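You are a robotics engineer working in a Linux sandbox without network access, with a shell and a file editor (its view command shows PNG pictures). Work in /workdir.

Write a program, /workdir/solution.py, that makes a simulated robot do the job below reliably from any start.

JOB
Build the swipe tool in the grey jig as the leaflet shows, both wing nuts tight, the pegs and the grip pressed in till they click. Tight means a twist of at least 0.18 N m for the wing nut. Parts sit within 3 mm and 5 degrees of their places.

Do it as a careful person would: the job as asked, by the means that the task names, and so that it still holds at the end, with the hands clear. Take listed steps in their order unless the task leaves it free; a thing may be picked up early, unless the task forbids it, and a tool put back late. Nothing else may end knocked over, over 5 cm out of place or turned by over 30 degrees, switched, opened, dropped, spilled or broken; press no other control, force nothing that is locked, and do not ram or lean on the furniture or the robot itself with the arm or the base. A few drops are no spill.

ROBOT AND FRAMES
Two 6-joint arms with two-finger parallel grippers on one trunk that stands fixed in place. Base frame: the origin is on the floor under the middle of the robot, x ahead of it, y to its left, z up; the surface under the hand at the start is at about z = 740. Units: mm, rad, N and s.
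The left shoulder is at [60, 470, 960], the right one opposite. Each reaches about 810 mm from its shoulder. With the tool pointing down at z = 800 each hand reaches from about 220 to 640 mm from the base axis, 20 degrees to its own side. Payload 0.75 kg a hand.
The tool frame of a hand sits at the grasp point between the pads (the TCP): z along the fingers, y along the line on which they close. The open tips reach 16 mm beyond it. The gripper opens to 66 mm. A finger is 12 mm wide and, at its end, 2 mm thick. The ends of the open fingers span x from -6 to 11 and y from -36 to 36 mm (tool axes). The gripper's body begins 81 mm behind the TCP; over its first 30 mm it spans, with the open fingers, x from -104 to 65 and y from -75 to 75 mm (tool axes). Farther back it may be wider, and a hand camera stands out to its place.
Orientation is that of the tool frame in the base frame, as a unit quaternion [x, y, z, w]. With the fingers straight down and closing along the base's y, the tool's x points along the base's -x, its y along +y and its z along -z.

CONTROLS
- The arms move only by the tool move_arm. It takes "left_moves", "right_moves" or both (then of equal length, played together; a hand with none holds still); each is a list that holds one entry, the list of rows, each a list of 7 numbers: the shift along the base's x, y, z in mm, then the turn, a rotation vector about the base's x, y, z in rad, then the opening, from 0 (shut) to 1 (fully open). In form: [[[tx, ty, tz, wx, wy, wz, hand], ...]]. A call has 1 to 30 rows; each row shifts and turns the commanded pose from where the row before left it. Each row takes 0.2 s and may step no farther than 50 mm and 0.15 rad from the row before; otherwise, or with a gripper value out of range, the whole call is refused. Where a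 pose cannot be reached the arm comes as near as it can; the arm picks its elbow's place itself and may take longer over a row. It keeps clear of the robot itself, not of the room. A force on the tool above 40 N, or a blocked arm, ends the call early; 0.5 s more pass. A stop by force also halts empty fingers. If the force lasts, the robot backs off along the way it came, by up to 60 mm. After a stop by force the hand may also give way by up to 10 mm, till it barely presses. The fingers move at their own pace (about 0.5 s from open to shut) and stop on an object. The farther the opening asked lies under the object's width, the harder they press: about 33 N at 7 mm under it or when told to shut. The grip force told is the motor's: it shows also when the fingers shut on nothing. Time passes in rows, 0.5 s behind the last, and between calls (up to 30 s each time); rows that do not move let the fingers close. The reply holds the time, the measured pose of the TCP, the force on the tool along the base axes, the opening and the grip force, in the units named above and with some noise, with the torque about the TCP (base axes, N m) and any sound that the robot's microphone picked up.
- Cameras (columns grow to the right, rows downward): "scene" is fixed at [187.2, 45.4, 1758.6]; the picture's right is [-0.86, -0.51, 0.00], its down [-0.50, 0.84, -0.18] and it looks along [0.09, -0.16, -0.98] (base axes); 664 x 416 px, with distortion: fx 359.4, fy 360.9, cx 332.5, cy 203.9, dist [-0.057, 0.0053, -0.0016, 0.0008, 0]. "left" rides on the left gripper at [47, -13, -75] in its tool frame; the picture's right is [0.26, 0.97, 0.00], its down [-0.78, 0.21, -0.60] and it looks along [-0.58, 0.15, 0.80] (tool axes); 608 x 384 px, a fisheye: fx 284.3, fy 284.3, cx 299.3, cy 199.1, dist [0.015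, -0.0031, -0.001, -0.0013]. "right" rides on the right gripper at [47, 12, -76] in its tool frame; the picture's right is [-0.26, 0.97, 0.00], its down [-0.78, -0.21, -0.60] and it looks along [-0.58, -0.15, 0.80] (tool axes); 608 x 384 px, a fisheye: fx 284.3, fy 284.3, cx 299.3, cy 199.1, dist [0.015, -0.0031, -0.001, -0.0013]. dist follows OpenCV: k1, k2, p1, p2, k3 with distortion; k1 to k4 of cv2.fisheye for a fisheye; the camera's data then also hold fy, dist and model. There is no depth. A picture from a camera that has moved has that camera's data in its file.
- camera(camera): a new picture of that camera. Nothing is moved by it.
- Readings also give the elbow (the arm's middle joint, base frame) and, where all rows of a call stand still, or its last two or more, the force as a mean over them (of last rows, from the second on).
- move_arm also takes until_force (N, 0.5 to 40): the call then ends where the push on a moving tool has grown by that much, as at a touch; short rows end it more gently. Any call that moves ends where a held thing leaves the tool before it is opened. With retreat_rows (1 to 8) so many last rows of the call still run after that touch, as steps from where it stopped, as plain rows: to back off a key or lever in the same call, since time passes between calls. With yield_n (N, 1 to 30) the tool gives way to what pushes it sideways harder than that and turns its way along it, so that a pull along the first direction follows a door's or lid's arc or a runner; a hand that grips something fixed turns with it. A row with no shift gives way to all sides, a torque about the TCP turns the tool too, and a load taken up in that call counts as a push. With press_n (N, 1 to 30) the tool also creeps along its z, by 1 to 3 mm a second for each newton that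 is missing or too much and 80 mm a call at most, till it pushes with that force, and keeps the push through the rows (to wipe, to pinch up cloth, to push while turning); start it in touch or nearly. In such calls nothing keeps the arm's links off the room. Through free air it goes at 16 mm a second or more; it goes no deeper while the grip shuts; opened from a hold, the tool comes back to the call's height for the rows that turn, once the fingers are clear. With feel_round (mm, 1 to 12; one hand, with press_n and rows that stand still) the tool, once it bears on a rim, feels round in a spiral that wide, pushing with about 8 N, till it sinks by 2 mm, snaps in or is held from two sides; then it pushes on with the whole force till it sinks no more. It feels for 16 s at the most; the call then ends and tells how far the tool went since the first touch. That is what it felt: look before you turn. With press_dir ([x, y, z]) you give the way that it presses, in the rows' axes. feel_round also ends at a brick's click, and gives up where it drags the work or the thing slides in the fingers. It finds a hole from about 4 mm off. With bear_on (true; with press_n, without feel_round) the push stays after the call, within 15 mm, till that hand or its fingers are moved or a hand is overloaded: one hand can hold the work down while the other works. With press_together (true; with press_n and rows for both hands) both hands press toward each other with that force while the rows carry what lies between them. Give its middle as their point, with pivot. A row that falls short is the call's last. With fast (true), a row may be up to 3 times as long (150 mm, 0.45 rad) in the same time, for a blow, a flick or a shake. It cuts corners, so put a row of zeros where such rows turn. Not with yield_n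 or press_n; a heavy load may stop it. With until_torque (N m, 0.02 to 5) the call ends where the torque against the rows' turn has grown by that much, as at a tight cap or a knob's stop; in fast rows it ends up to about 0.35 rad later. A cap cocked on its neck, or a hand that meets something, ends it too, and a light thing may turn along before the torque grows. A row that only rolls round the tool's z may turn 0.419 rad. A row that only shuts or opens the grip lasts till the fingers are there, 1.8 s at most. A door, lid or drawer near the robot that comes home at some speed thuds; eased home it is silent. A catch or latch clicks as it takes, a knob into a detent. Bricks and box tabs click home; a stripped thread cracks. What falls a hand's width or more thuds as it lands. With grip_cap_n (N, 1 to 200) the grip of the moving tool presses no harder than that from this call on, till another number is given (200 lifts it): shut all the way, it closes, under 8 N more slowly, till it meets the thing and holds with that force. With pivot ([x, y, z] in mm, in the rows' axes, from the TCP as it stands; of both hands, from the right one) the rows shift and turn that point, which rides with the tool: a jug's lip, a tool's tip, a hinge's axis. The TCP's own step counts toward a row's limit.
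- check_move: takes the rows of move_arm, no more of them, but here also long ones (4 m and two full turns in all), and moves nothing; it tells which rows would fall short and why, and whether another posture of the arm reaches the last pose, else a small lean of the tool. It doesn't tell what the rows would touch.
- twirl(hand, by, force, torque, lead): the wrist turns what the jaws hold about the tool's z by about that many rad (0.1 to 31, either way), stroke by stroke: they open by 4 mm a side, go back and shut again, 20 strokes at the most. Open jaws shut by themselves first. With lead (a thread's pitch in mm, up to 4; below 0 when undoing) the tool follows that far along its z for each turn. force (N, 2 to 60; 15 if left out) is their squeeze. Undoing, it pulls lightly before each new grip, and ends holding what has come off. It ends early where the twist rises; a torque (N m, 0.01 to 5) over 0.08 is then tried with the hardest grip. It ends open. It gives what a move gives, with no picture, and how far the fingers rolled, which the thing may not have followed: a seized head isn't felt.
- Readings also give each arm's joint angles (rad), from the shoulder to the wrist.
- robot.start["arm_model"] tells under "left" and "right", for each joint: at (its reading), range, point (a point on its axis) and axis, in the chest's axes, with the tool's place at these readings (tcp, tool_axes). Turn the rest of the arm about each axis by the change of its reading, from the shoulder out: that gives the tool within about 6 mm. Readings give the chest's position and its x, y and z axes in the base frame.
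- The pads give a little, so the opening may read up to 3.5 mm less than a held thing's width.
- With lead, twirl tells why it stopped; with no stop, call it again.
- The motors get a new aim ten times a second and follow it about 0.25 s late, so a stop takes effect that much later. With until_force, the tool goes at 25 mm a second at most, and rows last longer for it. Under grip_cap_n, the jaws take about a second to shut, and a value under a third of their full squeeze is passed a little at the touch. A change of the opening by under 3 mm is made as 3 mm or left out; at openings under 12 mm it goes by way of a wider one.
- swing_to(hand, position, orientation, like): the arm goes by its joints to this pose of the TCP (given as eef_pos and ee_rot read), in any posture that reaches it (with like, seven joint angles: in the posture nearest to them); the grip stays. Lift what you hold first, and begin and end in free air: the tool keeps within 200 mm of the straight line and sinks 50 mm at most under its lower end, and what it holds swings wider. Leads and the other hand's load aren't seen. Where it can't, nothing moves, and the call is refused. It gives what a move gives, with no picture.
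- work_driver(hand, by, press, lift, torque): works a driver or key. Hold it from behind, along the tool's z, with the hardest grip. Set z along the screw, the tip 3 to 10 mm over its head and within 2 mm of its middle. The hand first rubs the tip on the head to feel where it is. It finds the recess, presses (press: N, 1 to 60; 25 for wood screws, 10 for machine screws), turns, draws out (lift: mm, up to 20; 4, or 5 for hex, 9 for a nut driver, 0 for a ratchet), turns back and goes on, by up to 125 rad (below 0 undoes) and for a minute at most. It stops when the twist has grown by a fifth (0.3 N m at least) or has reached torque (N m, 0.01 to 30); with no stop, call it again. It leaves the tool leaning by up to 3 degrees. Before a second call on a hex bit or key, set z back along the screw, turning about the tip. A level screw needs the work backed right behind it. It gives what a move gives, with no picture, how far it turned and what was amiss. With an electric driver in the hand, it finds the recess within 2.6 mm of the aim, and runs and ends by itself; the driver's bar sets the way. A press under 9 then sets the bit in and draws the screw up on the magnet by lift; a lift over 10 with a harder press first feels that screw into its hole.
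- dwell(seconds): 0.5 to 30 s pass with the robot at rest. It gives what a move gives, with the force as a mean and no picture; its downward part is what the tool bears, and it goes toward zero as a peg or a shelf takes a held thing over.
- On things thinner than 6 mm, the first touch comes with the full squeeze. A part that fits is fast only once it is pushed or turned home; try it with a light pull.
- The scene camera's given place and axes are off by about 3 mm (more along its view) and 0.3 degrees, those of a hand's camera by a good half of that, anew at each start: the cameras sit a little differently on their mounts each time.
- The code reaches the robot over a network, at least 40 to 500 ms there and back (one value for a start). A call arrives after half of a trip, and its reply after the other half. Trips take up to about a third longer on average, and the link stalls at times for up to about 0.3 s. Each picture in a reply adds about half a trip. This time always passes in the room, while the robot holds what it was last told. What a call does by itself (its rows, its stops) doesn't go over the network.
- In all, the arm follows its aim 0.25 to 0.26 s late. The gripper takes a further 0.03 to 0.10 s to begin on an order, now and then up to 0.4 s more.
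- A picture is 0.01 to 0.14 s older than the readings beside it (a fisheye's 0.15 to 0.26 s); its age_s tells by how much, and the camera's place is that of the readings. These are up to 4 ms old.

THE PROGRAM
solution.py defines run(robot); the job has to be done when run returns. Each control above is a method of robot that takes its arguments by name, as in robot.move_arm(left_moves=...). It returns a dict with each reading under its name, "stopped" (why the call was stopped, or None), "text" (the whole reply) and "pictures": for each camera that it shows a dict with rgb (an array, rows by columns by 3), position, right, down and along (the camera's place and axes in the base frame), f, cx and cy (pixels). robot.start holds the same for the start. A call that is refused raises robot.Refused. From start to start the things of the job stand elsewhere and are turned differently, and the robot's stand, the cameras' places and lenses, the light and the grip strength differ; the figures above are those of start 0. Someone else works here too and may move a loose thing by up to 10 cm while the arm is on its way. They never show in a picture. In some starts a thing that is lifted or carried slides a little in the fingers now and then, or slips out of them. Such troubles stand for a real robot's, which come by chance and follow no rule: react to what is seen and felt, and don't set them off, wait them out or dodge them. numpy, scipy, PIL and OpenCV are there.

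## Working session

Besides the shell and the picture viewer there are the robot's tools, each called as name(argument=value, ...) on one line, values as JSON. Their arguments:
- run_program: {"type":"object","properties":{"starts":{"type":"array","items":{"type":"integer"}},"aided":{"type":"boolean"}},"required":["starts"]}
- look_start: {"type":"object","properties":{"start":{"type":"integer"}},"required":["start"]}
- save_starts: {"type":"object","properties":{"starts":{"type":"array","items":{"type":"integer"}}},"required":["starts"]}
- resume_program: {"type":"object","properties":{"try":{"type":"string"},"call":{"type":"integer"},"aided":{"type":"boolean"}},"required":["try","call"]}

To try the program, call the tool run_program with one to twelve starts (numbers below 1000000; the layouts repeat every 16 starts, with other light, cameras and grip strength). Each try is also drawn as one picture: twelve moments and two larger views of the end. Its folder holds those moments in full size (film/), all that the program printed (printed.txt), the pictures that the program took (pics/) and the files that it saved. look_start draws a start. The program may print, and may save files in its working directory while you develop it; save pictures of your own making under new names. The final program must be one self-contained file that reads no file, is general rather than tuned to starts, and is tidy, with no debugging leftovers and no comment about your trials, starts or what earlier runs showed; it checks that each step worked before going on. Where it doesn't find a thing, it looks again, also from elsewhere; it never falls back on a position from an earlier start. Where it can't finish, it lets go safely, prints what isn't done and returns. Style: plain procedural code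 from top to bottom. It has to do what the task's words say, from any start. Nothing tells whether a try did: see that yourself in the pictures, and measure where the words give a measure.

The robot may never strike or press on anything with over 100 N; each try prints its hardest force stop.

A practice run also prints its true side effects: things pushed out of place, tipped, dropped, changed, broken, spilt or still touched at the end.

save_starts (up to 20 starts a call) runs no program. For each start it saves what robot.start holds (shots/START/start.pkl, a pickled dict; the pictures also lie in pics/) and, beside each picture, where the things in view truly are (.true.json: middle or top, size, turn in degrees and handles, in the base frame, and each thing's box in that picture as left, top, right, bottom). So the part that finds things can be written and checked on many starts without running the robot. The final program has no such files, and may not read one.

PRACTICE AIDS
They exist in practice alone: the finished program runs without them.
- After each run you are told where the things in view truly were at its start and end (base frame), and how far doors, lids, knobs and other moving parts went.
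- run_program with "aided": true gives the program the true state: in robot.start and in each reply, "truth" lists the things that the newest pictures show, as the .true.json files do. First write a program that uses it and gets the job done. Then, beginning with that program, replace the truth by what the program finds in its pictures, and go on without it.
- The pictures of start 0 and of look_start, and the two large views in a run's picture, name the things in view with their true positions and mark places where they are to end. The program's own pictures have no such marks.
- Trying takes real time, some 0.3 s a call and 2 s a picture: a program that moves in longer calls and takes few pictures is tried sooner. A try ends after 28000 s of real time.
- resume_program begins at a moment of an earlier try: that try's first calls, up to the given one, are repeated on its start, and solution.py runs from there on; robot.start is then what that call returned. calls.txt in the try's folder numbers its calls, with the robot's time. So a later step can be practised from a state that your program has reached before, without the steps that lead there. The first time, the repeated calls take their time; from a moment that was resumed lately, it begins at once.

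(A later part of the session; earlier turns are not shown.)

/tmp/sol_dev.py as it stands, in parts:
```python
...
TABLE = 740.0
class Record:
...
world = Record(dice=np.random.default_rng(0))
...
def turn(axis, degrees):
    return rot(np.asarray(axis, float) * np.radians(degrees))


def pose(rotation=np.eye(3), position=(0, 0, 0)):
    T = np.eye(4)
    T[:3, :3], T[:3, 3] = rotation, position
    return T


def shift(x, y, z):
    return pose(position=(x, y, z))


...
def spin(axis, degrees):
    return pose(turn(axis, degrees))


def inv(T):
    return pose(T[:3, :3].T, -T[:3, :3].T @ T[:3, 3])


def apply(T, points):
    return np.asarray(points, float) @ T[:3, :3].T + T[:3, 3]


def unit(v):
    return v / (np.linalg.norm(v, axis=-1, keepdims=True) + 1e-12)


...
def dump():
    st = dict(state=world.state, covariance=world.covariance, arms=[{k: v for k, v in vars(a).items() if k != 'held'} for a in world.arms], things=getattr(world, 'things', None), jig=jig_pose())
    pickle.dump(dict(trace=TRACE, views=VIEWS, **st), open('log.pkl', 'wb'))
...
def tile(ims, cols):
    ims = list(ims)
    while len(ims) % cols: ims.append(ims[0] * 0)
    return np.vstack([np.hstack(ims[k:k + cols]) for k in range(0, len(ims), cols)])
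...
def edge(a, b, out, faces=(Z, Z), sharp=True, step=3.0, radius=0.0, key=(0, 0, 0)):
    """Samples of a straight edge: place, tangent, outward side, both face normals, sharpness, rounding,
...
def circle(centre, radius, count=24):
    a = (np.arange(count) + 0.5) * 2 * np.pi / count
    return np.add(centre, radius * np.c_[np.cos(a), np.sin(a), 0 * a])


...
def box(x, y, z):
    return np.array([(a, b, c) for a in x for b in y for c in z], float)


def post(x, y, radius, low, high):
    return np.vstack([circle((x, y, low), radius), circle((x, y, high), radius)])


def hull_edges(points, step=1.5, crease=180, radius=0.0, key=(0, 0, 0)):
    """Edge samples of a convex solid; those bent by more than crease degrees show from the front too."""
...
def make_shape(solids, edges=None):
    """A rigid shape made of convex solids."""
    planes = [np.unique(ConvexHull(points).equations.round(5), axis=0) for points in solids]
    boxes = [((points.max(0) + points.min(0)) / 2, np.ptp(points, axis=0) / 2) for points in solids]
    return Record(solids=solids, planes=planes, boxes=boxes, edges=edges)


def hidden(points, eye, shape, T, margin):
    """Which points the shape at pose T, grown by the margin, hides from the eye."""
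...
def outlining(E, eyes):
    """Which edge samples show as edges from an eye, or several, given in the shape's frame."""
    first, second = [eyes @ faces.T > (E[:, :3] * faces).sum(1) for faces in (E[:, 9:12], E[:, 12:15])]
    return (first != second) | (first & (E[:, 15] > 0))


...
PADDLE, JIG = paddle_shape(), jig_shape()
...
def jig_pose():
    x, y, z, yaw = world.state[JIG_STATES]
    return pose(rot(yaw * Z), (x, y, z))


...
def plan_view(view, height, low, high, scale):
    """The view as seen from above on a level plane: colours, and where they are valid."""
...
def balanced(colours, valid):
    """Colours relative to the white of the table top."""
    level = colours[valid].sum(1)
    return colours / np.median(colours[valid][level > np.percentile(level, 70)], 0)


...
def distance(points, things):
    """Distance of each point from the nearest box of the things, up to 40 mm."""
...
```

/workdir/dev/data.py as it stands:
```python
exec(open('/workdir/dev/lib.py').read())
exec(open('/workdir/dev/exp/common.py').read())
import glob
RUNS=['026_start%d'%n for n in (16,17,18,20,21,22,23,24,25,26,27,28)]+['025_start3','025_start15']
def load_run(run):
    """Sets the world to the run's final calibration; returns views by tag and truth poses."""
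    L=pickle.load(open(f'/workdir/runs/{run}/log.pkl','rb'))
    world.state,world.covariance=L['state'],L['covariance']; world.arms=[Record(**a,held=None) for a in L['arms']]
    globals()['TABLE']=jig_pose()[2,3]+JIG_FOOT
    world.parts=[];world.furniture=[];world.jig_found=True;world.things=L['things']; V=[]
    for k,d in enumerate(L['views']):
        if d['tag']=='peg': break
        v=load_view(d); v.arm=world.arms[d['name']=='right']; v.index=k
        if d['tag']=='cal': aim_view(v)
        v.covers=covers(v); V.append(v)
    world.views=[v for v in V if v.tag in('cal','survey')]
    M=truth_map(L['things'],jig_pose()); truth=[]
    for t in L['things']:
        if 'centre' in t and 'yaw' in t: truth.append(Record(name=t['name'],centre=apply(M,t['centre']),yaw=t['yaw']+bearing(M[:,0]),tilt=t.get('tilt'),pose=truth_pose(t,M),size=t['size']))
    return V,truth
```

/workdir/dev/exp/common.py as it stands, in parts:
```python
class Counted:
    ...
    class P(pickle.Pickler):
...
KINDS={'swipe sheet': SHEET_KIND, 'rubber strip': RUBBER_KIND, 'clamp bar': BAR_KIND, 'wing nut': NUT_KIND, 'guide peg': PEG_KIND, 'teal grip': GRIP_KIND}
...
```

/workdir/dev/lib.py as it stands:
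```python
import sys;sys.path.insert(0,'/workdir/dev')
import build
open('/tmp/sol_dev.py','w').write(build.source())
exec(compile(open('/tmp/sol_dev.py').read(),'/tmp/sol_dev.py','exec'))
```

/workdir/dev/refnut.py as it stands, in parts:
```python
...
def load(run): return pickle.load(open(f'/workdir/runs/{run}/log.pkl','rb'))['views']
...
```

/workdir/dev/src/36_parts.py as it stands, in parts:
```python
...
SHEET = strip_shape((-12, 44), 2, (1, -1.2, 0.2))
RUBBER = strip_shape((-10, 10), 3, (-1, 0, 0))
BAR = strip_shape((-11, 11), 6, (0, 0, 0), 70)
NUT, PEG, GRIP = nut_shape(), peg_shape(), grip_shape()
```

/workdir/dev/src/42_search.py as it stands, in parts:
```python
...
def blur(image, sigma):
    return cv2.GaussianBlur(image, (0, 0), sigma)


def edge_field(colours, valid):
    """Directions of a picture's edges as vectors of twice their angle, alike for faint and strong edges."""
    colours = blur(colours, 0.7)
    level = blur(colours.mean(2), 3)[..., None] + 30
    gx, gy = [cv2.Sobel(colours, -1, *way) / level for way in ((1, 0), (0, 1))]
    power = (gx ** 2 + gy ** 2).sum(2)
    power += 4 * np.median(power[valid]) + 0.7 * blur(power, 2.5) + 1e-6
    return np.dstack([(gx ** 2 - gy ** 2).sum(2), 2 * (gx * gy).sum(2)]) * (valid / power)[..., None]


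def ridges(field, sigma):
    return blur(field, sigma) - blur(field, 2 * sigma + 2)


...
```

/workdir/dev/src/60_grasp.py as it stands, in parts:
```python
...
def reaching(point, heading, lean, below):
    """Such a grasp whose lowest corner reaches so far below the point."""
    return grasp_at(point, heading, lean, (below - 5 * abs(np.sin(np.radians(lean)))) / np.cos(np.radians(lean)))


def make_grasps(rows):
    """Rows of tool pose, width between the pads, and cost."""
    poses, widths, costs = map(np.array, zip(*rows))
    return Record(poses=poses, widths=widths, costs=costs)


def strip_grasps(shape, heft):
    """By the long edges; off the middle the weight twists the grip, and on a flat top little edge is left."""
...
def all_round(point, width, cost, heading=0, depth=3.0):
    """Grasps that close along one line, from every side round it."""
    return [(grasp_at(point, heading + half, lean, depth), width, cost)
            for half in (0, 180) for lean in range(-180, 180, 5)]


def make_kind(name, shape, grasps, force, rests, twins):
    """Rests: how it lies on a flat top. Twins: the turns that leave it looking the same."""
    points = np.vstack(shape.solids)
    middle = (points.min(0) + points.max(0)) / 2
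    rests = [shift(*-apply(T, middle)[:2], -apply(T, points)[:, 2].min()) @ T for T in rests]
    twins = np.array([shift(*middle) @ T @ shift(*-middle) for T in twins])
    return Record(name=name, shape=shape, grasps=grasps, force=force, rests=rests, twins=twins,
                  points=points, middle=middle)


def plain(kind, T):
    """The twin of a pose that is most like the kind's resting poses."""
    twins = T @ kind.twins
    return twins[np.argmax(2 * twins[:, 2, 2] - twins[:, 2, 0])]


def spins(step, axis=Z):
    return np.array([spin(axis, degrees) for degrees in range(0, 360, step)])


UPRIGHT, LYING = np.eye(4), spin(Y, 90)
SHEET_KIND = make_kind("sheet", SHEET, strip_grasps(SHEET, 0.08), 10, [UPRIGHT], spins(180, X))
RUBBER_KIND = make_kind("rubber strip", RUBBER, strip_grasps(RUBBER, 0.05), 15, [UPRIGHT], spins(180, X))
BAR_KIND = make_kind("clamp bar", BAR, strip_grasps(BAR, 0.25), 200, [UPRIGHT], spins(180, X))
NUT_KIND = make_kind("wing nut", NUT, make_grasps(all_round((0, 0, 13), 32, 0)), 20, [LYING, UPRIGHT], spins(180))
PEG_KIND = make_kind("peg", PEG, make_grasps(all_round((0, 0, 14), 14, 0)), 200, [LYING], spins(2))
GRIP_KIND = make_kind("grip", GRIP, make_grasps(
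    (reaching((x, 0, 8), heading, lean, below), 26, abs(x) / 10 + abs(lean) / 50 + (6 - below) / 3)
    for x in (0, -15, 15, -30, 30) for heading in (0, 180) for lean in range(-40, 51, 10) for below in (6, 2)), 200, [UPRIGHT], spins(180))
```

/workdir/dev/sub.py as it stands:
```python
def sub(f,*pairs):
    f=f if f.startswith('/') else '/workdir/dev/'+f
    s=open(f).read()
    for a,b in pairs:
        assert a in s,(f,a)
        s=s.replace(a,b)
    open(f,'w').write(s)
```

View /tmp/m.png

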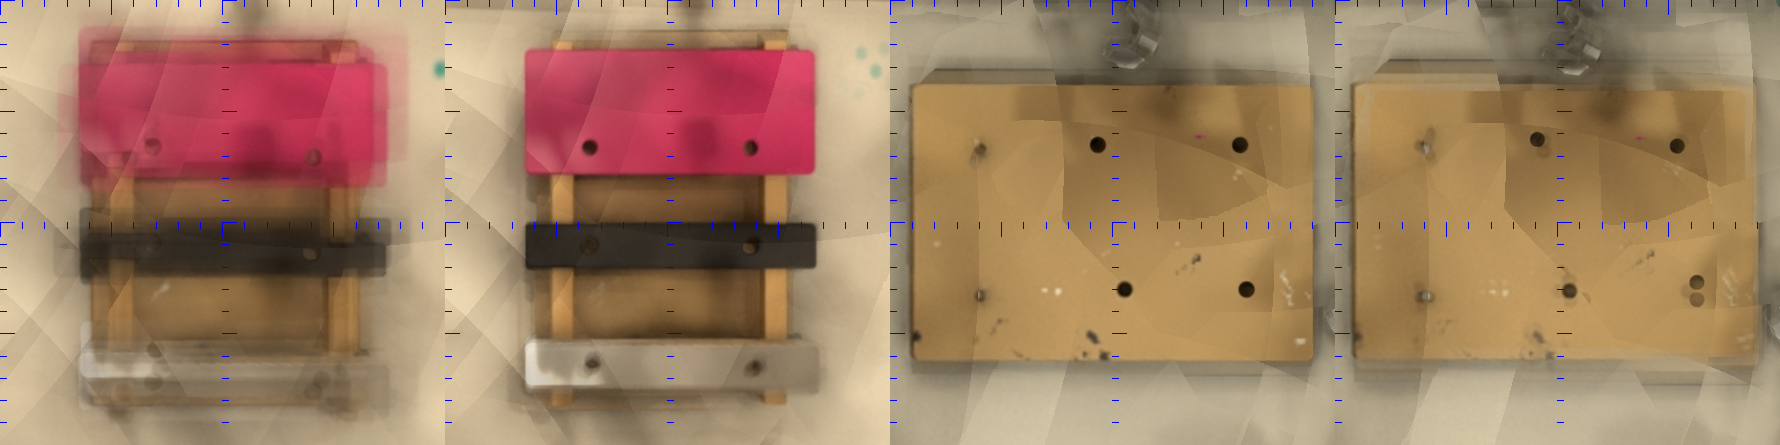

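```bash
cd /workdir/dev; cat >> src/36_parts.py <<'E'


def furniture_shape(solids, unseen=()):
    return make_shape([*solids, *unseen], np.vstack([hull_edges(points, 4, 60) for points in solids]))


def leaflet_shape(half):
    """Origin: middle of the foot of the board, which leans away; the room behind it counts as filled."""
    lean = spin(Y, 36)
    edges = [edge((0, -210, 2), (0, 210, 2), -X, step=4)]
    edges += [edge(*apply(lean, [(0, y, 0), (0, y, 80)]), np.sign(y) * Y, step=4) for y in (-210, 210)]
    shape = make_shape([box((-4, 400), (-half, half), (0, 335))], np.vstack(edges))
    return shape


BLOCK = furniture_shape([box((-90, 90), (-62, 62), (0, 14))], [post(*p, 2.5, 14, 21) for p in box((-60, 60), (-33, 33), (0,))[:, :2]])
REST = furniture_shape([box((-60, 60), (-82, 82), (0, 4))] + [box((43 * s, 53 * s), (-82, 82), (4, 20)) for s in (-1, 1)])
E
python3 - <<'E'
from sub import sub
s=open('src/36_parts.py').read(); i=s.index('def leaflet_shape'); j=s.index('BLOCK =')
s=s[:i]+'''def leaflet_shape():
    """Origin: middle of the board's foot; the room behind the board counts as filled."""
    edges = [edge((0, -210, 2), (0, 210, 2), -X, (-X, -X), step=4)]
    edges += [edge((0, y, 0), (0, y, 80), np.sign(y) * Y, (-X, -X), step=4) for y in (-210, 210)]
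    return make_shape([box((-5, 400), (-215, 215), (0, 335))], np.vstack(edges))


LEAFLET = leaflet_shape()
'''+s[j:]
open('src/36_parts.py','w').write(s)
s=open('src/60_grasp.py').read(); i=s.index('def make_kind'); j=s.index('def plain'); k=s.index('UPRIGHT, LYING')
s=s[:i]+'''def make_kind(name, shape, tint, levels, rests, lies=(), twins=(np.eye(4),), grasps=None, force=200):
    """Tint: hue, its tolerance, and the range of brightness. Levels: heights at which its outline is sought.
    Rests: how it lies on a flat top; lies: how else it may be found. Twins: turns that leave it looking the same."""
    points = np.vstack(shape.solids)
    seen = shape.edges[:, :3]
    middle = (seen.min(0) + seen.max(0)) / 2
    levers = np.sqrt((np.cross((seen - middle)[:, None], np.eye(3)) ** 2).sum(2).mean(0))
    return Record(name=name, shape=shape, tint=tint, levels=levels, grasps=grasps, force=force, points=points,
                  middle=middle, levers=levers, long=np.ptp(seen, axis=0).max() > 60,
                  rests=[shift(*-apply(T, middle)[:2], -apply(T, points)[:, 2].min()) @ T for T in rests],
                  lies=np.array([*rests, *lies]) @ shift(*-middle),
                  twins=shift(*middle) @ np.array(twins) @ shift(*-middle))


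'''+s[j:k]+'''UPRIGHT, LYING = np.eye(4), spin(Y, 90)
WOOD, PINK, TEAL = ((1, 0.8, 0.55), 0.06, 0.2, 2), ((1, 0.33, 0.6), 0.1, 0.2, 2), ((0.33, 1, 1), 0.09, 0.15, 2)
BLACK, PALE, METAL = ((1, 1, 1), 0.06, 0, 0.36), ((1, 1, 1), 0.05, 0.5, 2), ((1, 1, 1), 0.07, 0.36, 2)
LEAFLET_KIND = make_kind("leaflet", LEAFLET, PALE, [7], [spin(Y, 36)])
BLOCK_KIND = make_kind("parts block", BLOCK, WOOD, [14], [UPRIGHT])
REST_KIND = make_kind("strip rest", REST, ((1, 0.8, 0.55), 0.15, 0.1, 2), [21], [UPRIGHT])
SHEET_KIND = make_kind("sheet", SHEET, PINK, [7, 21], [UPRIGHT], [], spins(180, X), strip_grasps(SHEET, 0.08), 10)
RUBBER_KIND = make_kind("rubber strip", RUBBER, BLACK, [7, 21], [UPRIGHT], [], spins(180, X), strip_grasps(RUBBER, 0.05), 15)
BAR_KIND = make_kind("clamp bar", BAR, METAL, [7, 28], [UPRIGHT], [], spins(180, X), strip_grasps(BAR, 0.25))
NUT_KIND = make_kind("wing nut", NUT, METAL, [7, 21, 28], [LYING, UPRIGHT], [spin(Y, 65), spin(Y, 115)], spins(180),
                     make_grasps(all_round((0, 0, 13), 32, 0)), 20)
PEG_KIND = make_kind("peg", PEG, PALE, [7, 14, 21, 28], [LYING], [spin(Y, 70), spin(Y, 110)], spins(2),
                     make_grasps(all_round((0, 0, 14), 14, 0)))
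GRIP_KIND = make_kind("grip", GRIP, TEAL, [14, 28], [UPRIGHT], [spin(X, tip) for tip in (-35, 35, -90, 90, 180)], spins(180), make_grasps(
    (reaching((x, 0, 7), heading, lean, below), 26, abs(x) / 10 + abs(lean) / 50 + (6 - below) / 3)
    for x in (0, -15, 15, -30, 30) for heading in (0, 180) for lean in range(-40, 51, 10) for below in (5, 2)))
'''
open('src/60_grasp.py','w').write(s)
sub('src/42_search.py',('    power += 4 * np.median(power[valid]) + 0.7 * blur(power, 2.5) + 1e-6','    power += max(4 * np.median(power[valid]), floor) + 0.7 * blur(power, 2.5)'),('def edge_field(colours, valid):','def edge_field(colours, valid, floor=1e-6):'))
E
cat > src/62_stock.py <<'E'
# ---------------------------------------------------------------- finding the things on the table

GROUND, SCALE = np.array([(-260, -520), (330, 520)]), 1.25


def overhead(level):
    """The survey's views merged as seen from above, so high over the table: edge field and colours."""
    low, high = jig_pose()[:2, 3] + GROUND
    x, y = np.meshgrid(np.arange(low[0], high[0], SCALE), np.arange(low[1], high[1], SCALE))
    points = np.stack([x, y, 0 * x + TABLE + level], -1)
    total, weights = 0, 1e-4
    for view in world.views:
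        colours, valid = plan_view(view, TABLE + level, low, high, SCALE)
        eye = view.pose[:3, 3]
        weight = valid * unit(eye - points)[..., 2] ** 6
        for thing in world.furniture:
            if thing.kind is LEAFLET_KIND:
                weight[weight > 0.01] *= ~hidden(points[weight > 0.01], eye, LEAFLET, thing.pose, 0)
        if valid.sum() > 500:
            weight = (weight * (weight > 0.01))[..., None].astype(np.float32)
            total += weight * np.dstack([edge_field(colours, valid, FLOOR), balanced(colours, valid)])
            weights += weight
    return Record(level=level, points=points, field=total[..., :2] / (weights + 0.02), colours=total[..., 2:] / weights)


def likeness(colours, tint):
    hue, tolerance, darkest, brightest = tint
    level = colours.mean(-1)
    off = np.linalg.norm(colours / (3 * level[..., None] + 1e-6) - np.divide(hue, sum(hue)), axis=-1)
    return (np.exp(-0.5 * (off / tolerance) ** 2) * (level > darkest) * (level < brightest)).astype(np.float32)


def outline_stencil(kind, T):
    """Edge field of the kind as seen from above, for correlating."""
    E = kind.shape.edges[outlining(kind.shape.edges, apply(inv(T), 1e4 * Z))]
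    cells, (u, v, _) = apply(T, E[:, :3])[:, :2] / SCALE, (E[:, 3:6] @ T[:3, :3].T).T
    half = int(abs(cells).max()) + 1
    stencil = np.zeros((2 * half + 1, 2 * half + 1, 2), np.float32)
    np.add.at(stencil, tuple((cells[:, ::-1].round().astype(int) + half).T), np.c_[v * v - u * u, -2 * u * v])
    return stencil / len(E)


def likely_places(kind, layers, count):
    """Where the layers look most like the kind: its middle and heading."""
    best, merit = np.zeros(layers[0].points.shape[:2] + (2,)), 0
    step = (5 if kind.long else 2) / kind.levers.max()
    headings = np.degrees(np.arange(-0.5, 0.5, step) if kind is LEAFLET_KIND else np.arange(0, np.pi * (2 - kind.long), step))
    for layer in layers:
        field = cv2.split(ridges(layer.field, 2 if kind.long else 0.7))
        tint = blur(likeness(layer.colours, kind.tint), 0.6 * kind.levers.min() / SCALE)
        for T in kind.lies[:len(kind.rests)]:
            for heading in headings:
                stencil = cv2.split(outline_stencil(kind, spin(Z, heading) @ T))
                score = tint * sum(cv2.filter2D(a, -1, b, borderType=cv2.BORDER_CONSTANT) for a, b in zip(field, stencil))
                best[score > merit], merit = (layer.level, heading), np.maximum(merit, score)
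    places, points = [], layers[0].points
    for _ in range(count):
        cell = np.unravel_index(merit.argmax(), merit.shape)
        places.append(shift(*points[cell][:2], TABLE + best[cell][0]) @ spin(Z, best[cell][1]))
        SCORES.append(merit[cell])  # DBG
        merit[np.linalg.norm(points - points[cell], axis=-1) < 16] = -1
    return places
FLOOR=1e-2; SCORES=[]
E
cat > tstock.py <<'E'
exec(open('/workdir/dev/data.py').read())
NAMES={'leaflet':LEAFLET_KIND,'parts block':BLOCK_KIND,'strip rest':REST_KIND,**KINDS}
for run in eval('RUNS'+sys.argv[1]):
    V,truth=load_run(run); t0=time.time(); layers={7:overhead(7)}; out=[]
    for nm,kind in NAMES.items():
        for l in kind.levels: layers[l]=layers.get(l) or overhead(l)
        del SCORES[:]; P=likely_places(kind,[layers[l] for l in kind.levels],8); hit=[]; line=''
        for t in truth:
            if t.name==nm:
                c=t.centre if nm!='leaflet' else t.centre+turn(Z,t.yaw+90)@(-73,0,0)
                d=[np.linalg.norm(T[:2,3]-c[:2]) for T in P]; k=int(np.argmin(d)); hit.append(k); line+=f' #{k} {SCORES[k]*100:.0f} {d[k]:.0f}mm'
        out.append(nm.split()[-1][:4]+line+f' /{max(s for k,s in enumerate(SCORES) if k not in hit)*100:.0f}')
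        if nm=='leaflet': world.furniture=[Record(kind=kind,shape=LEAFLET,pose=P[0]@kind.lies[0]@shift(0,0,0))]; world.furniture[0].pose[2,3]=TABLE; layers={}
    print(run[-2:],' | '.join(out),f'{time.time()-t0:.0f}s',flush=True)
E
(python3 tstock.py "[:6]" > /tmp/a.txt 2>&1 &  python3 tstock.py "[6:12]" > /tmp/b.txt 2>&1; wait); cat /tmp/a.txt /tmp/b.txt
```

```text
16 leaf #4 9 141mm /10 | bloc #0 17 0mm /8 | rest #6 3 155mm /4 | shee #0 11 0mm /8 | stri #0 14 1mm /9 | bar #0 14 1mm /9 | nut #7 10 1mm #0 16 1mm /12 | peg #1 13 119mm #1 13 3mm /15 | grip #0 11 0mm /6 68s
17 leaf #4 8 5mm /10 | bloc #0 14 1mm /6 | rest #4 3 112mm /4 | shee #7 1 151mm /1 | stri #4 4 164mm /7 | bar #5 8 250mm /8 | nut #0 13 3mm #1 10 0mm /10 | peg #0 14 1mm #3 12 7mm /14 | grip #0 9 3mm /5 67s
18 leaf #0 8 5mm /7 | bloc #0 13 1mm /7 | rest #6 3 272mm /4 | shee #0 16 1mm /9 | stri #0 13 2mm /9 | bar #0 13 2mm /8 | nut #0 18 1mm #1 17 1mm /10 | peg #0 15 5mm #2 12 2mm /13 | grip #0 9 3mm /5 62s
20 leaf #0 12 79mm /11 | bloc #0 15 1mm /8 | rest #6 3 139mm /4 | shee #0 15 0mm /9 | stri #0 15 0mm /9 | bar #0 10 2mm /9 | nut #3 9 211mm #0 20 0mm /9 | peg #7 10 166mm #7 10 203mm /14 | grip #0 11 1mm /7 64s
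21 leaf #0 10 5mm /9 | bloc #0 15 0mm /8 | rest #7 3 224mm /5 | shee #0 14 1mm /8 | stri #0 13 1mm /10 | bar #0 13 1mm /9 | nut #1 11 1mm #0 13 1mm /10 | peg #1 13 4mm #0 14 0mm /12 | grip #0 8 4mm /5 67s
22 leaf #1 9 103mm /9 | bloc #0 16 0mm /8 | rest #2 4 210mm /4 | shee #0 16 1mm /8 | stri #0 13 1mm /9 | bar #0 12 1mm /9 | nut #0 15 1mm #5 9 77mm /10 | peg #3 11 9mm #3 11 275mm /13 | grip #0 7 1mm /5 67s
23 leaf #0 11 3mm /9 | bloc #0 12 1mm /7 | rest #5 4 218mm /4 | shee #0 18 1mm /9 | stri #0 14 0mm /9 | bar #0 12 2mm /10 | nut #0 14 1mm #2 9 6mm /10 | peg #0 15 0mm #6 11 219mm /11 | grip #0 10 4mm /7 68s
24 leaf #0 9 4mm /8 | bloc #0 13 1mm /7 | rest #1 4 57mm /4 | shee #0 15 1mm /9 | stri #0 14 1mm /9 | bar #0 11 1mm /9 | nut #0 15 0mm #1 14 1mm /11 | peg #1 13 9mm #0 14 7mm /12 | grip #0 7 2mm /4 67s
25 leaf #5 9 7mm #5 9 17mm /10 | bloc #0 14 0mm /7 | rest #1 4 111mm /4 | shee #7 0 112mm /1 | stri #6 4 163mm /5 | bar #6 9 182mm /10 | nut #3 10 185mm #0 17 1mm /12 | peg #0 16 1mm #1 16 8mm /12 | grip #0 10 3mm /6 64s
26 leaf #1 10 3mm /10 | bloc #0 17 1mm /8 | rest #5 3 206mm /4 | shee #0 14 1mm /9 | stri #0 16 0mm /10 | bar #0 11 1mm /9 | nut #0 14 0mm #3 9 71mm /9 | peg #0 15 2mm #0 15 90mm /12 | grip #0 7 1mm /4 64s
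27 leaf #7 8 4mm /10 | bloc #0 16 1mm /8 | rest #2 3 215mm /4 | shee #0 8 1mm /6 | stri #2 7 3mm /9 | bar #0 10 2mm /9 | nut #4 9 236mm #0 16 0mm /12 | peg #1 16 2mm #0 19 8mm /12 | grip #0 10 2mm /6 64s
28 leaf #1 9 3mm /10 | bloc #6 2 392mm /3 | rest #6 4 166mm /4 | shee #0 13 1mm /8 | stri #0 13 1mm /10 | bar #0 13 1mm /9 | nut #1 10 224mm #1 10 179mm /10 | peg #7 10 281mm #7 10 370mm /15 | grip #0 8 3mm /6 66s
```

```bash
cd /workdir/dev; cat > /tmp/t.py <<'E'
exec(open('/workdir/dev/data.py').read())
import os
for run in eval('RUNS'+sys.argv[1]):
    V,truth=load_run(run); bare=overhead(7); world.furniture=[]
    for t in truth:
        flat=pose(turn(Z,t.yaw+90),(*t.centre[:2],TABLE))
        if t.name=='leaflet': world.furniture.append(Record(kind=LEAFLET_KIND,shape=LEAFLET,pose=flat@shift(-96,0,0)@spin(Y,36)))
    L={l:overhead(l) for l in (7,14,21,28)}; L[0]=bare
    pickle.dump({l:(v.field.astype('f2'),v.colours.astype('f2')) for l,v in L.items()},open(f'/tmp/layers_{run[-2:]}.pkl','wb'))
E
(python3 /tmp/t.py "[:6]" &  python3 /tmp/t.py "[6:12]" ; wait)
cat > /tmp/t2.py <<'E'
exec(open('/workdir/dev/data.py').read())
ims=[]
for run in ('026_start20','026_start22','026_start23','026_start26','026_start28','026_start27','026_start25'):
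    V,truth=load_run(run); L=pickle.load(open(f'/tmp/layers_{run[-2:]}.pkl','rb')); low=jig_pose()[:2,3]+GROUND[0]; top=[];bot=[]
    for t in truth:
        if 'peg' in t.name or 'nut' in t.name:
            l=min((7,14,21,28),key=lambda l:abs(l-t.centre[2]+TABLE)); F,C=[a.astype('f4') for a in L[l]]; c=tuple(map(float,(t.centre[:2]-low)/SCALE))
            f=ridges(F,.6); hsv=np.dstack([(np.arctan2(f[...,1],f[...,0])/np.pi*90)%180,0*f[...,0]+255,np.linalg.norm(f,axis=2).clip(0,.35)*720]).astype(np.uint8)
            ims+=[cv2.resize(cv2.getRectSubPix(im,(50,50),c),None,fx=3,fy=3,interpolation=cv2.INTER_CUBIC) for im in (cv2.cvtColor(hsv,cv2.COLOR_HSV2BGR),(C[...,::-1]*200).clip(0,255).astype(np.uint8))]
cv2.imwrite('/tmp/m.png',tile(ims,8))
E
rm -f /tmp/m.png; python3 /tmp/t2.py
```

```text
(no output)
```

View /tmp/m.png

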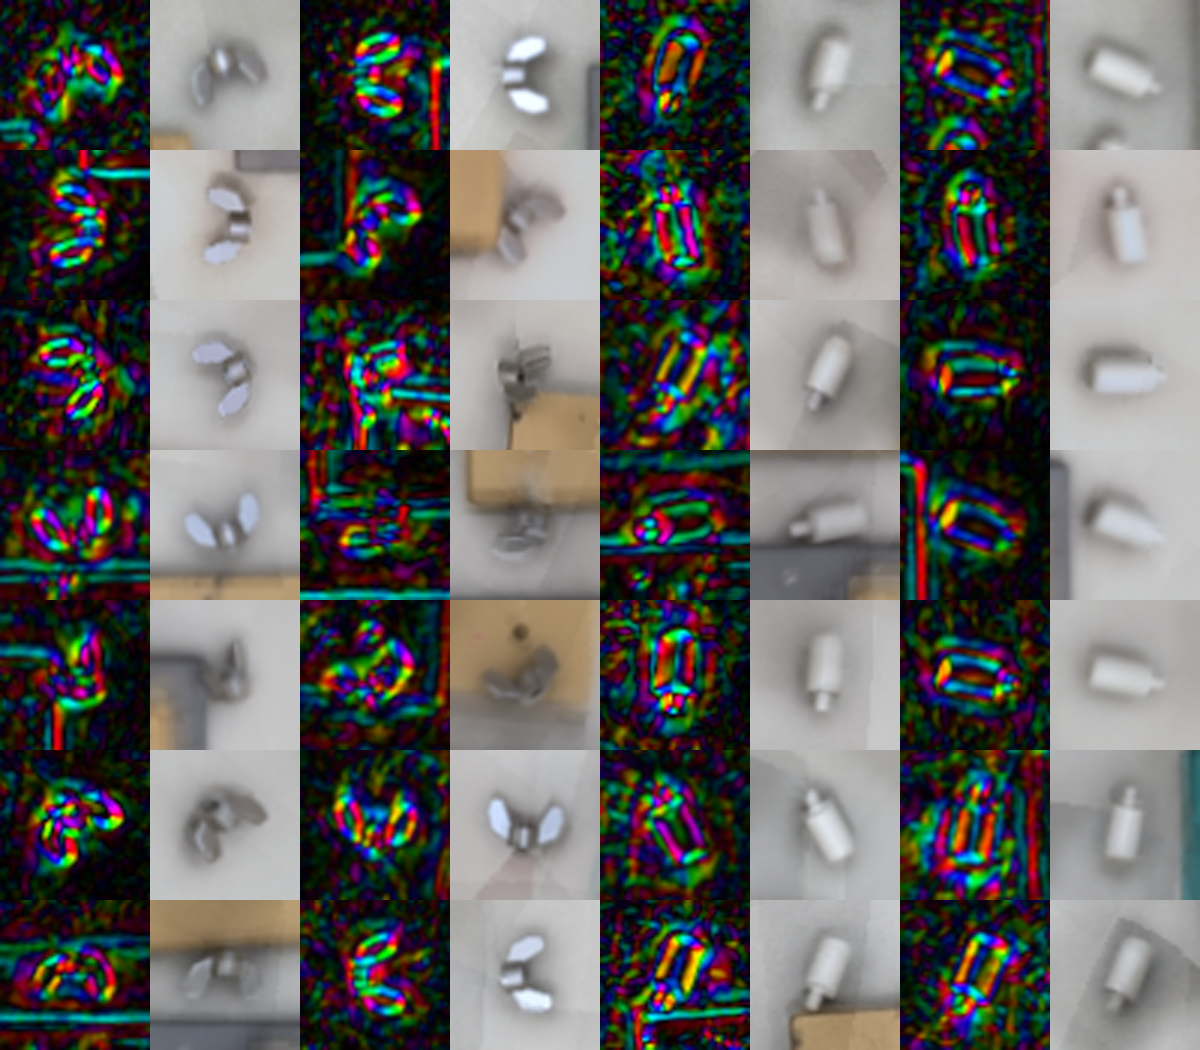

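```bash
cd /workdir/dev; cat > /tmp/t.py <<'E'
exec(open('/workdir/dev/data.py').read())
R={}
for run in RUNS[:12]:
    V,truth=load_run(run); L={l:[a.astype('f4') for a in v] for l,v in pickle.load(open(f'/tmp/layers_{run[-2:]}.pkl','rb')).items()}; low=jig_pose()[:2,3]+GROUND[0]
    x,y=np.meshgrid(np.arange(L[7][0].shape[1])*SCALE+low[0],np.arange(L[7][0].shape[0])*SCALE+low[1]); out={}
    for kind,nm in ((NUT_KIND,'wing nut'),(PEG_KIND,'guide peg')):
        for l in (7,14,21,28):
            field=cv2.split(ridges(L[l][0],.7)); m=0
            for T in kind.lies[:1]:
                for h in range(0,360,12): m=np.maximum(m,sum(cv2.filter2D(a,-1,b) for a,b in zip(field,cv2.split(outline_stencil(kind,spin(Z,h)@T)))))
            out[nm,l]=m.astype('f2')
    things=[(t.name,t.centre,t.yaw) for t in truth]
    pickle.dump(dict(templ=out,things=things,low=low,jig=jig_pose(),table=TABLE),open(f'/tmp/templ_{run[-2:]}.pkl','wb'))
E
python3 /tmp/t.py
cat > /tmp/t2.py <<'E'
exec(open('/workdir/dev/data.py').read())
def ranks(S,P,truth,n=40):
    S=S.copy(); pk=[]
    for _ in range(n):
        c=np.unravel_index(S.argmax(),S.shape); pk.append(P[c]); cv2.circle(S,(int(c[1]),int(c[0])),14,-1,-1)
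    pk=np.array(pk); out=[]
    for t in truth:
        d=np.linalg.norm(pk-t[:2],axis=1); k=np.flatnonzero(d<11); out.append((k[0],d[k[0]]) if len(k) else (99,0))
    return out
res={}; ims=[]
for run in RUNS[:12]:
    L={l:[a.astype('f4') for a in v] for l,v in pickle.load(open(f'/tmp/layers_{run[-2:]}.pkl','rb')).items()}; D=pickle.load(open(f'/tmp/templ_{run[-2:]}.pkl','rb')); low=D['low']; globals()['TABLE']=D['table']
    x,y=np.meshgrid(np.arange(L[7][0].shape[1])*SCALE+low[0],np.arange(L[7][0].shape[0])*SCALE+low[1]); P=np.dstack([x,y]); obs=[(JIG,D['jig']),(PADDLE,D['jig'])]; big=[]
    for n,c,yaw in D['things']:
        flat=pose(turn(Z,yaw+90),(*c[:2],TABLE))
        if 'block' in n: obs.append((BLOCK,flat))
        if 'rest' in n: big.append((make_shape([box((-68,68),(-84,84),(0,60))]),flat))
    F={}
    for l in (7,14,21,28):
        C=L[l][1]; g=(100*np.log(C.mean(2).clip(.08,2))+200).clip(0,255).astype(np.uint8); r=g.astype('f4')-cv2.medianBlur(g,25)
        pts=np.dstack([P,0*x+TABLE+l]); d=distance(pts,obs+big+[(make_shape([box((-2000,2000),(-2000,2000),(0,TABLE))]),np.eye(4))]); ok=((d>2)&(d<12)&(C.mean(2)>.1)).astype('f4')
        for nm,kind in (('wing nut',NUT_KIND),('guide peg',PEG_KIND)):
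            tint=likeness(C,((1,1,1),.06,.2,3)); T=D['templ'][nm,l].astype('f4'); E=blur(abs(r).clip(0,25)*tint,4.5); core=(blur(g.astype('f4'),2.5)-blur(g.astype('f4'),6)).clip(0)
            m=np.linalg.norm(L[l][0],axis=2); O=(blur(m,5)-np.linalg.norm(blur(L[l][0],5),axis=2))*blur(tint,4)
            for k,S in dict(T=T*blur(tint,3),E=E,O=O,TE=T*E,OE=O*E,TOE=T*O*E,TO=T*O,TOc=T*O*np.sqrt(core)).items(): F[nm,k]=np.maximum(F.get((nm,k),0),S*ok)
    for (nm,k),S in F.items(): res.setdefault((nm,k),[]).extend(ranks(S.astype('f4'),P,[c for n,c,_ in D['things'] if n==nm]))
    if len(ims)<4: ims.append((F['wing nut','OE']/F['wing nut','OE'].max()*400).clip(0,255).astype(np.uint8)[::-1])
for k,v in res.items(): v=np.array(v); print(k,np.sort(v[:,0])[-8:].astype(int),'off',np.percentile(v[:,1],(50,90)).round(1))
cv2.imwrite('/tmp/m.png',tile(ims,4))
E
python3 /tmp/t2.py
```

```text
('wing nut', 'T') [ 3  3  3  3  9 24 99 99] off [0.9 2. ]
('wing nut', 'E') [ 5  7 10 19 36 99 99 99] off [3.  8.1]
('wing nut', 'O') [15 20 25 25 99 99 99 99] off [4.2 9.4]
('wing nut', 'TE') [ 1  2  2  3  3  5 19 20] off [0.9 3.1]
('wing nut', 'OE') [ 2  3  5  9 15 18 30 99] off [4.9 8.8]
('wing nut', 'TOE') [ 2  2  2  4  5  6 14 23] off [1.  6.1]
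('wing nut', 'TO') [ 3  6 10 13 15 22 39 99] off [1.  3.1]
('wing nut', 'TOc') [99 99 99 99 99 99 99 99] off [ 6.6 10.7]
('guide peg', 'T') [17 17 20 25 28 28 99 99] off [4.3 7.6]
('guide peg', 'E') [ 6  7  8 12 14 27 36 99] off [4.  8.2]
('guide peg', 'O') [99 99 99 99 99 99 99 99] off [0. 0.]
('guide peg', 'TE') [ 6  7 13 13 13 16 19 23] off [2.2 7. ]
('guide peg', 'OE') [99 99 99 99 99 99 99 99] off [ 0.  10.9]
('guide peg', 'TOE') [26 37 99 99 99 99 99 99] off [5.2 9.3]
('guide peg', 'TO') [99 99 99 99 99 99 99 99] off [0.  9.1]
('guide peg', 'TOc') [10 15 16 16 20 29 99 99] off [5.2 8.7]
```

```bash
cd /workdir/dev; python3 - <<'E'
s=open('/tmp/t2.py').read()
a=s.index("            m=np.linalg.norm(L[l][0]"); b=s.index("    for (nm,k),S in F.items()")
s=s[:a]+'''            pos=blur(r.clip(0,25),3); neg=blur((-r).clip(0,25)*tint,6); E2=blur(abs(r).clip(0,12)*tint,4.5); E3=np.sqrt(blur(r.clip(-40,40)**2*tint,4))
            B=0
            if 'peg' in nm:
                for h in range(0,180,15):
                    ins=stencil([box((-11,11),(-4.5,4.5),(0,))],h,14,SCALE); sides=[stencil([box((-11,11),(8*q,11*q),(0,))],h,14,SCALE) for q in(-1,1)]; gg=g.astype('f4')
                    B=np.maximum(B,cv2.filter2D(gg,-1,ins/ins.sum())-np.maximum(*[cv2.filter2D(gg,-1,q/q.sum()) for q in sides]))
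            for k,S in dict(TE=T*E,TE2=T*E2,TE3=T*E3,TTE=T*T*E,TEE=T*E*E,Tc=T*core,TEc=T*E*core,TEp=T*E*pos,Tnp=T*neg*pos,c=core*blur(tint,3),B=B*blur(tint,3),TB=T*B*blur(tint,3)).items(): F[nm,k]=np.maximum(F.get((nm,k),0),S*ok)
'''+s[b:].replace("'OE'","'TE'").replace("F['wing nut','TE']/F['wing nut','TE'].max()*400","F['wing nut','TE']/F['wing nut','TE'].max()*700")
open('/tmp/t2.py','w').write(s)
E
python3 /tmp/t2.py
```

```text
('wing nut', 'TE') [ 1  2  2  3  3  5 19 20] off [0.9 3.1]
('wing nut', 'TE2') [ 2  2  3  5  6  7 12 23] off [0.9 4.7]
('wing nut', 'TE3') [ 1  1  2  4  6 10 17 20] off [0.9 3.1]
('wing nut', 'TTE') [ 1  2  3  5  6  6 13 17] off [0.9 3.1]
('wing nut', 'TEE') [ 2  2  3  6  7 19 21 23] off [0.9 5.7]
('wing nut', 'Tc') [99 99 99 99 99 99 99 99] off [ 0.  10.6]
('wing nut', 'TEc') [99 99 99 99 99 99 99 99] off [ 6.2 10.6]
('wing nut', 'TEp') [21 37 38 99 99 99 99 99] off [ 7.6 10.5]
('wing nut', 'Tnp') [11 12 13 99 99 99 99 99] off [ 7.6 10.8]
('wing nut', 'c') [99 99 99 99 99 99 99 99] off [0. 0.]
('wing nut', 'B') [99 99 99 99 99 99 99 99] off [0. 0.]
('wing nut', 'TB') [99 99 99 99 99 99 99 99] off [0. 0.]
('guide peg', 'TE') [ 6  7 13 13 13 16 19 23] off [2.2 7. ]
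('guide peg', 'TE2') [ 6  7  8  9 11 15 15 18] off [3.6 7.6]
('guide peg', 'TE3') [12 12 16 19 19 24 25 99] off [2.2 7.2]
('guide peg', 'TTE') [10 13 15 16 17 19 19 21] off [3.6 7.6]
('guide peg', 'TEE') [ 6  9 10 11 13 17 20 21] off [2.6 7.2]
('guide peg', 'Tc') [ 4  5  6  6  7  9 11 15] off [1.9 7. ]
('guide peg', 'TEc') [2 3 3 3 3 4 5 6] off [1.9 6.6]
('guide peg', 'TEp') [ 2  2  2  3  3  4  4 10] off [1.9 6.6]
('guide peg', 'Tnp') [1 1 1 2 3 3 3 5] off [2.2 6.9]
('guide peg', 'c') [99 99 99 99 99 99 99 99] off [0.  0.7]
('guide peg', 'B') [10 10 12 13 17 20 24 25] off [3.4 4.9]
('guide peg', 'TB') [ 3  4  4  4  6  8 10 10] off [3.1 7.3]
```

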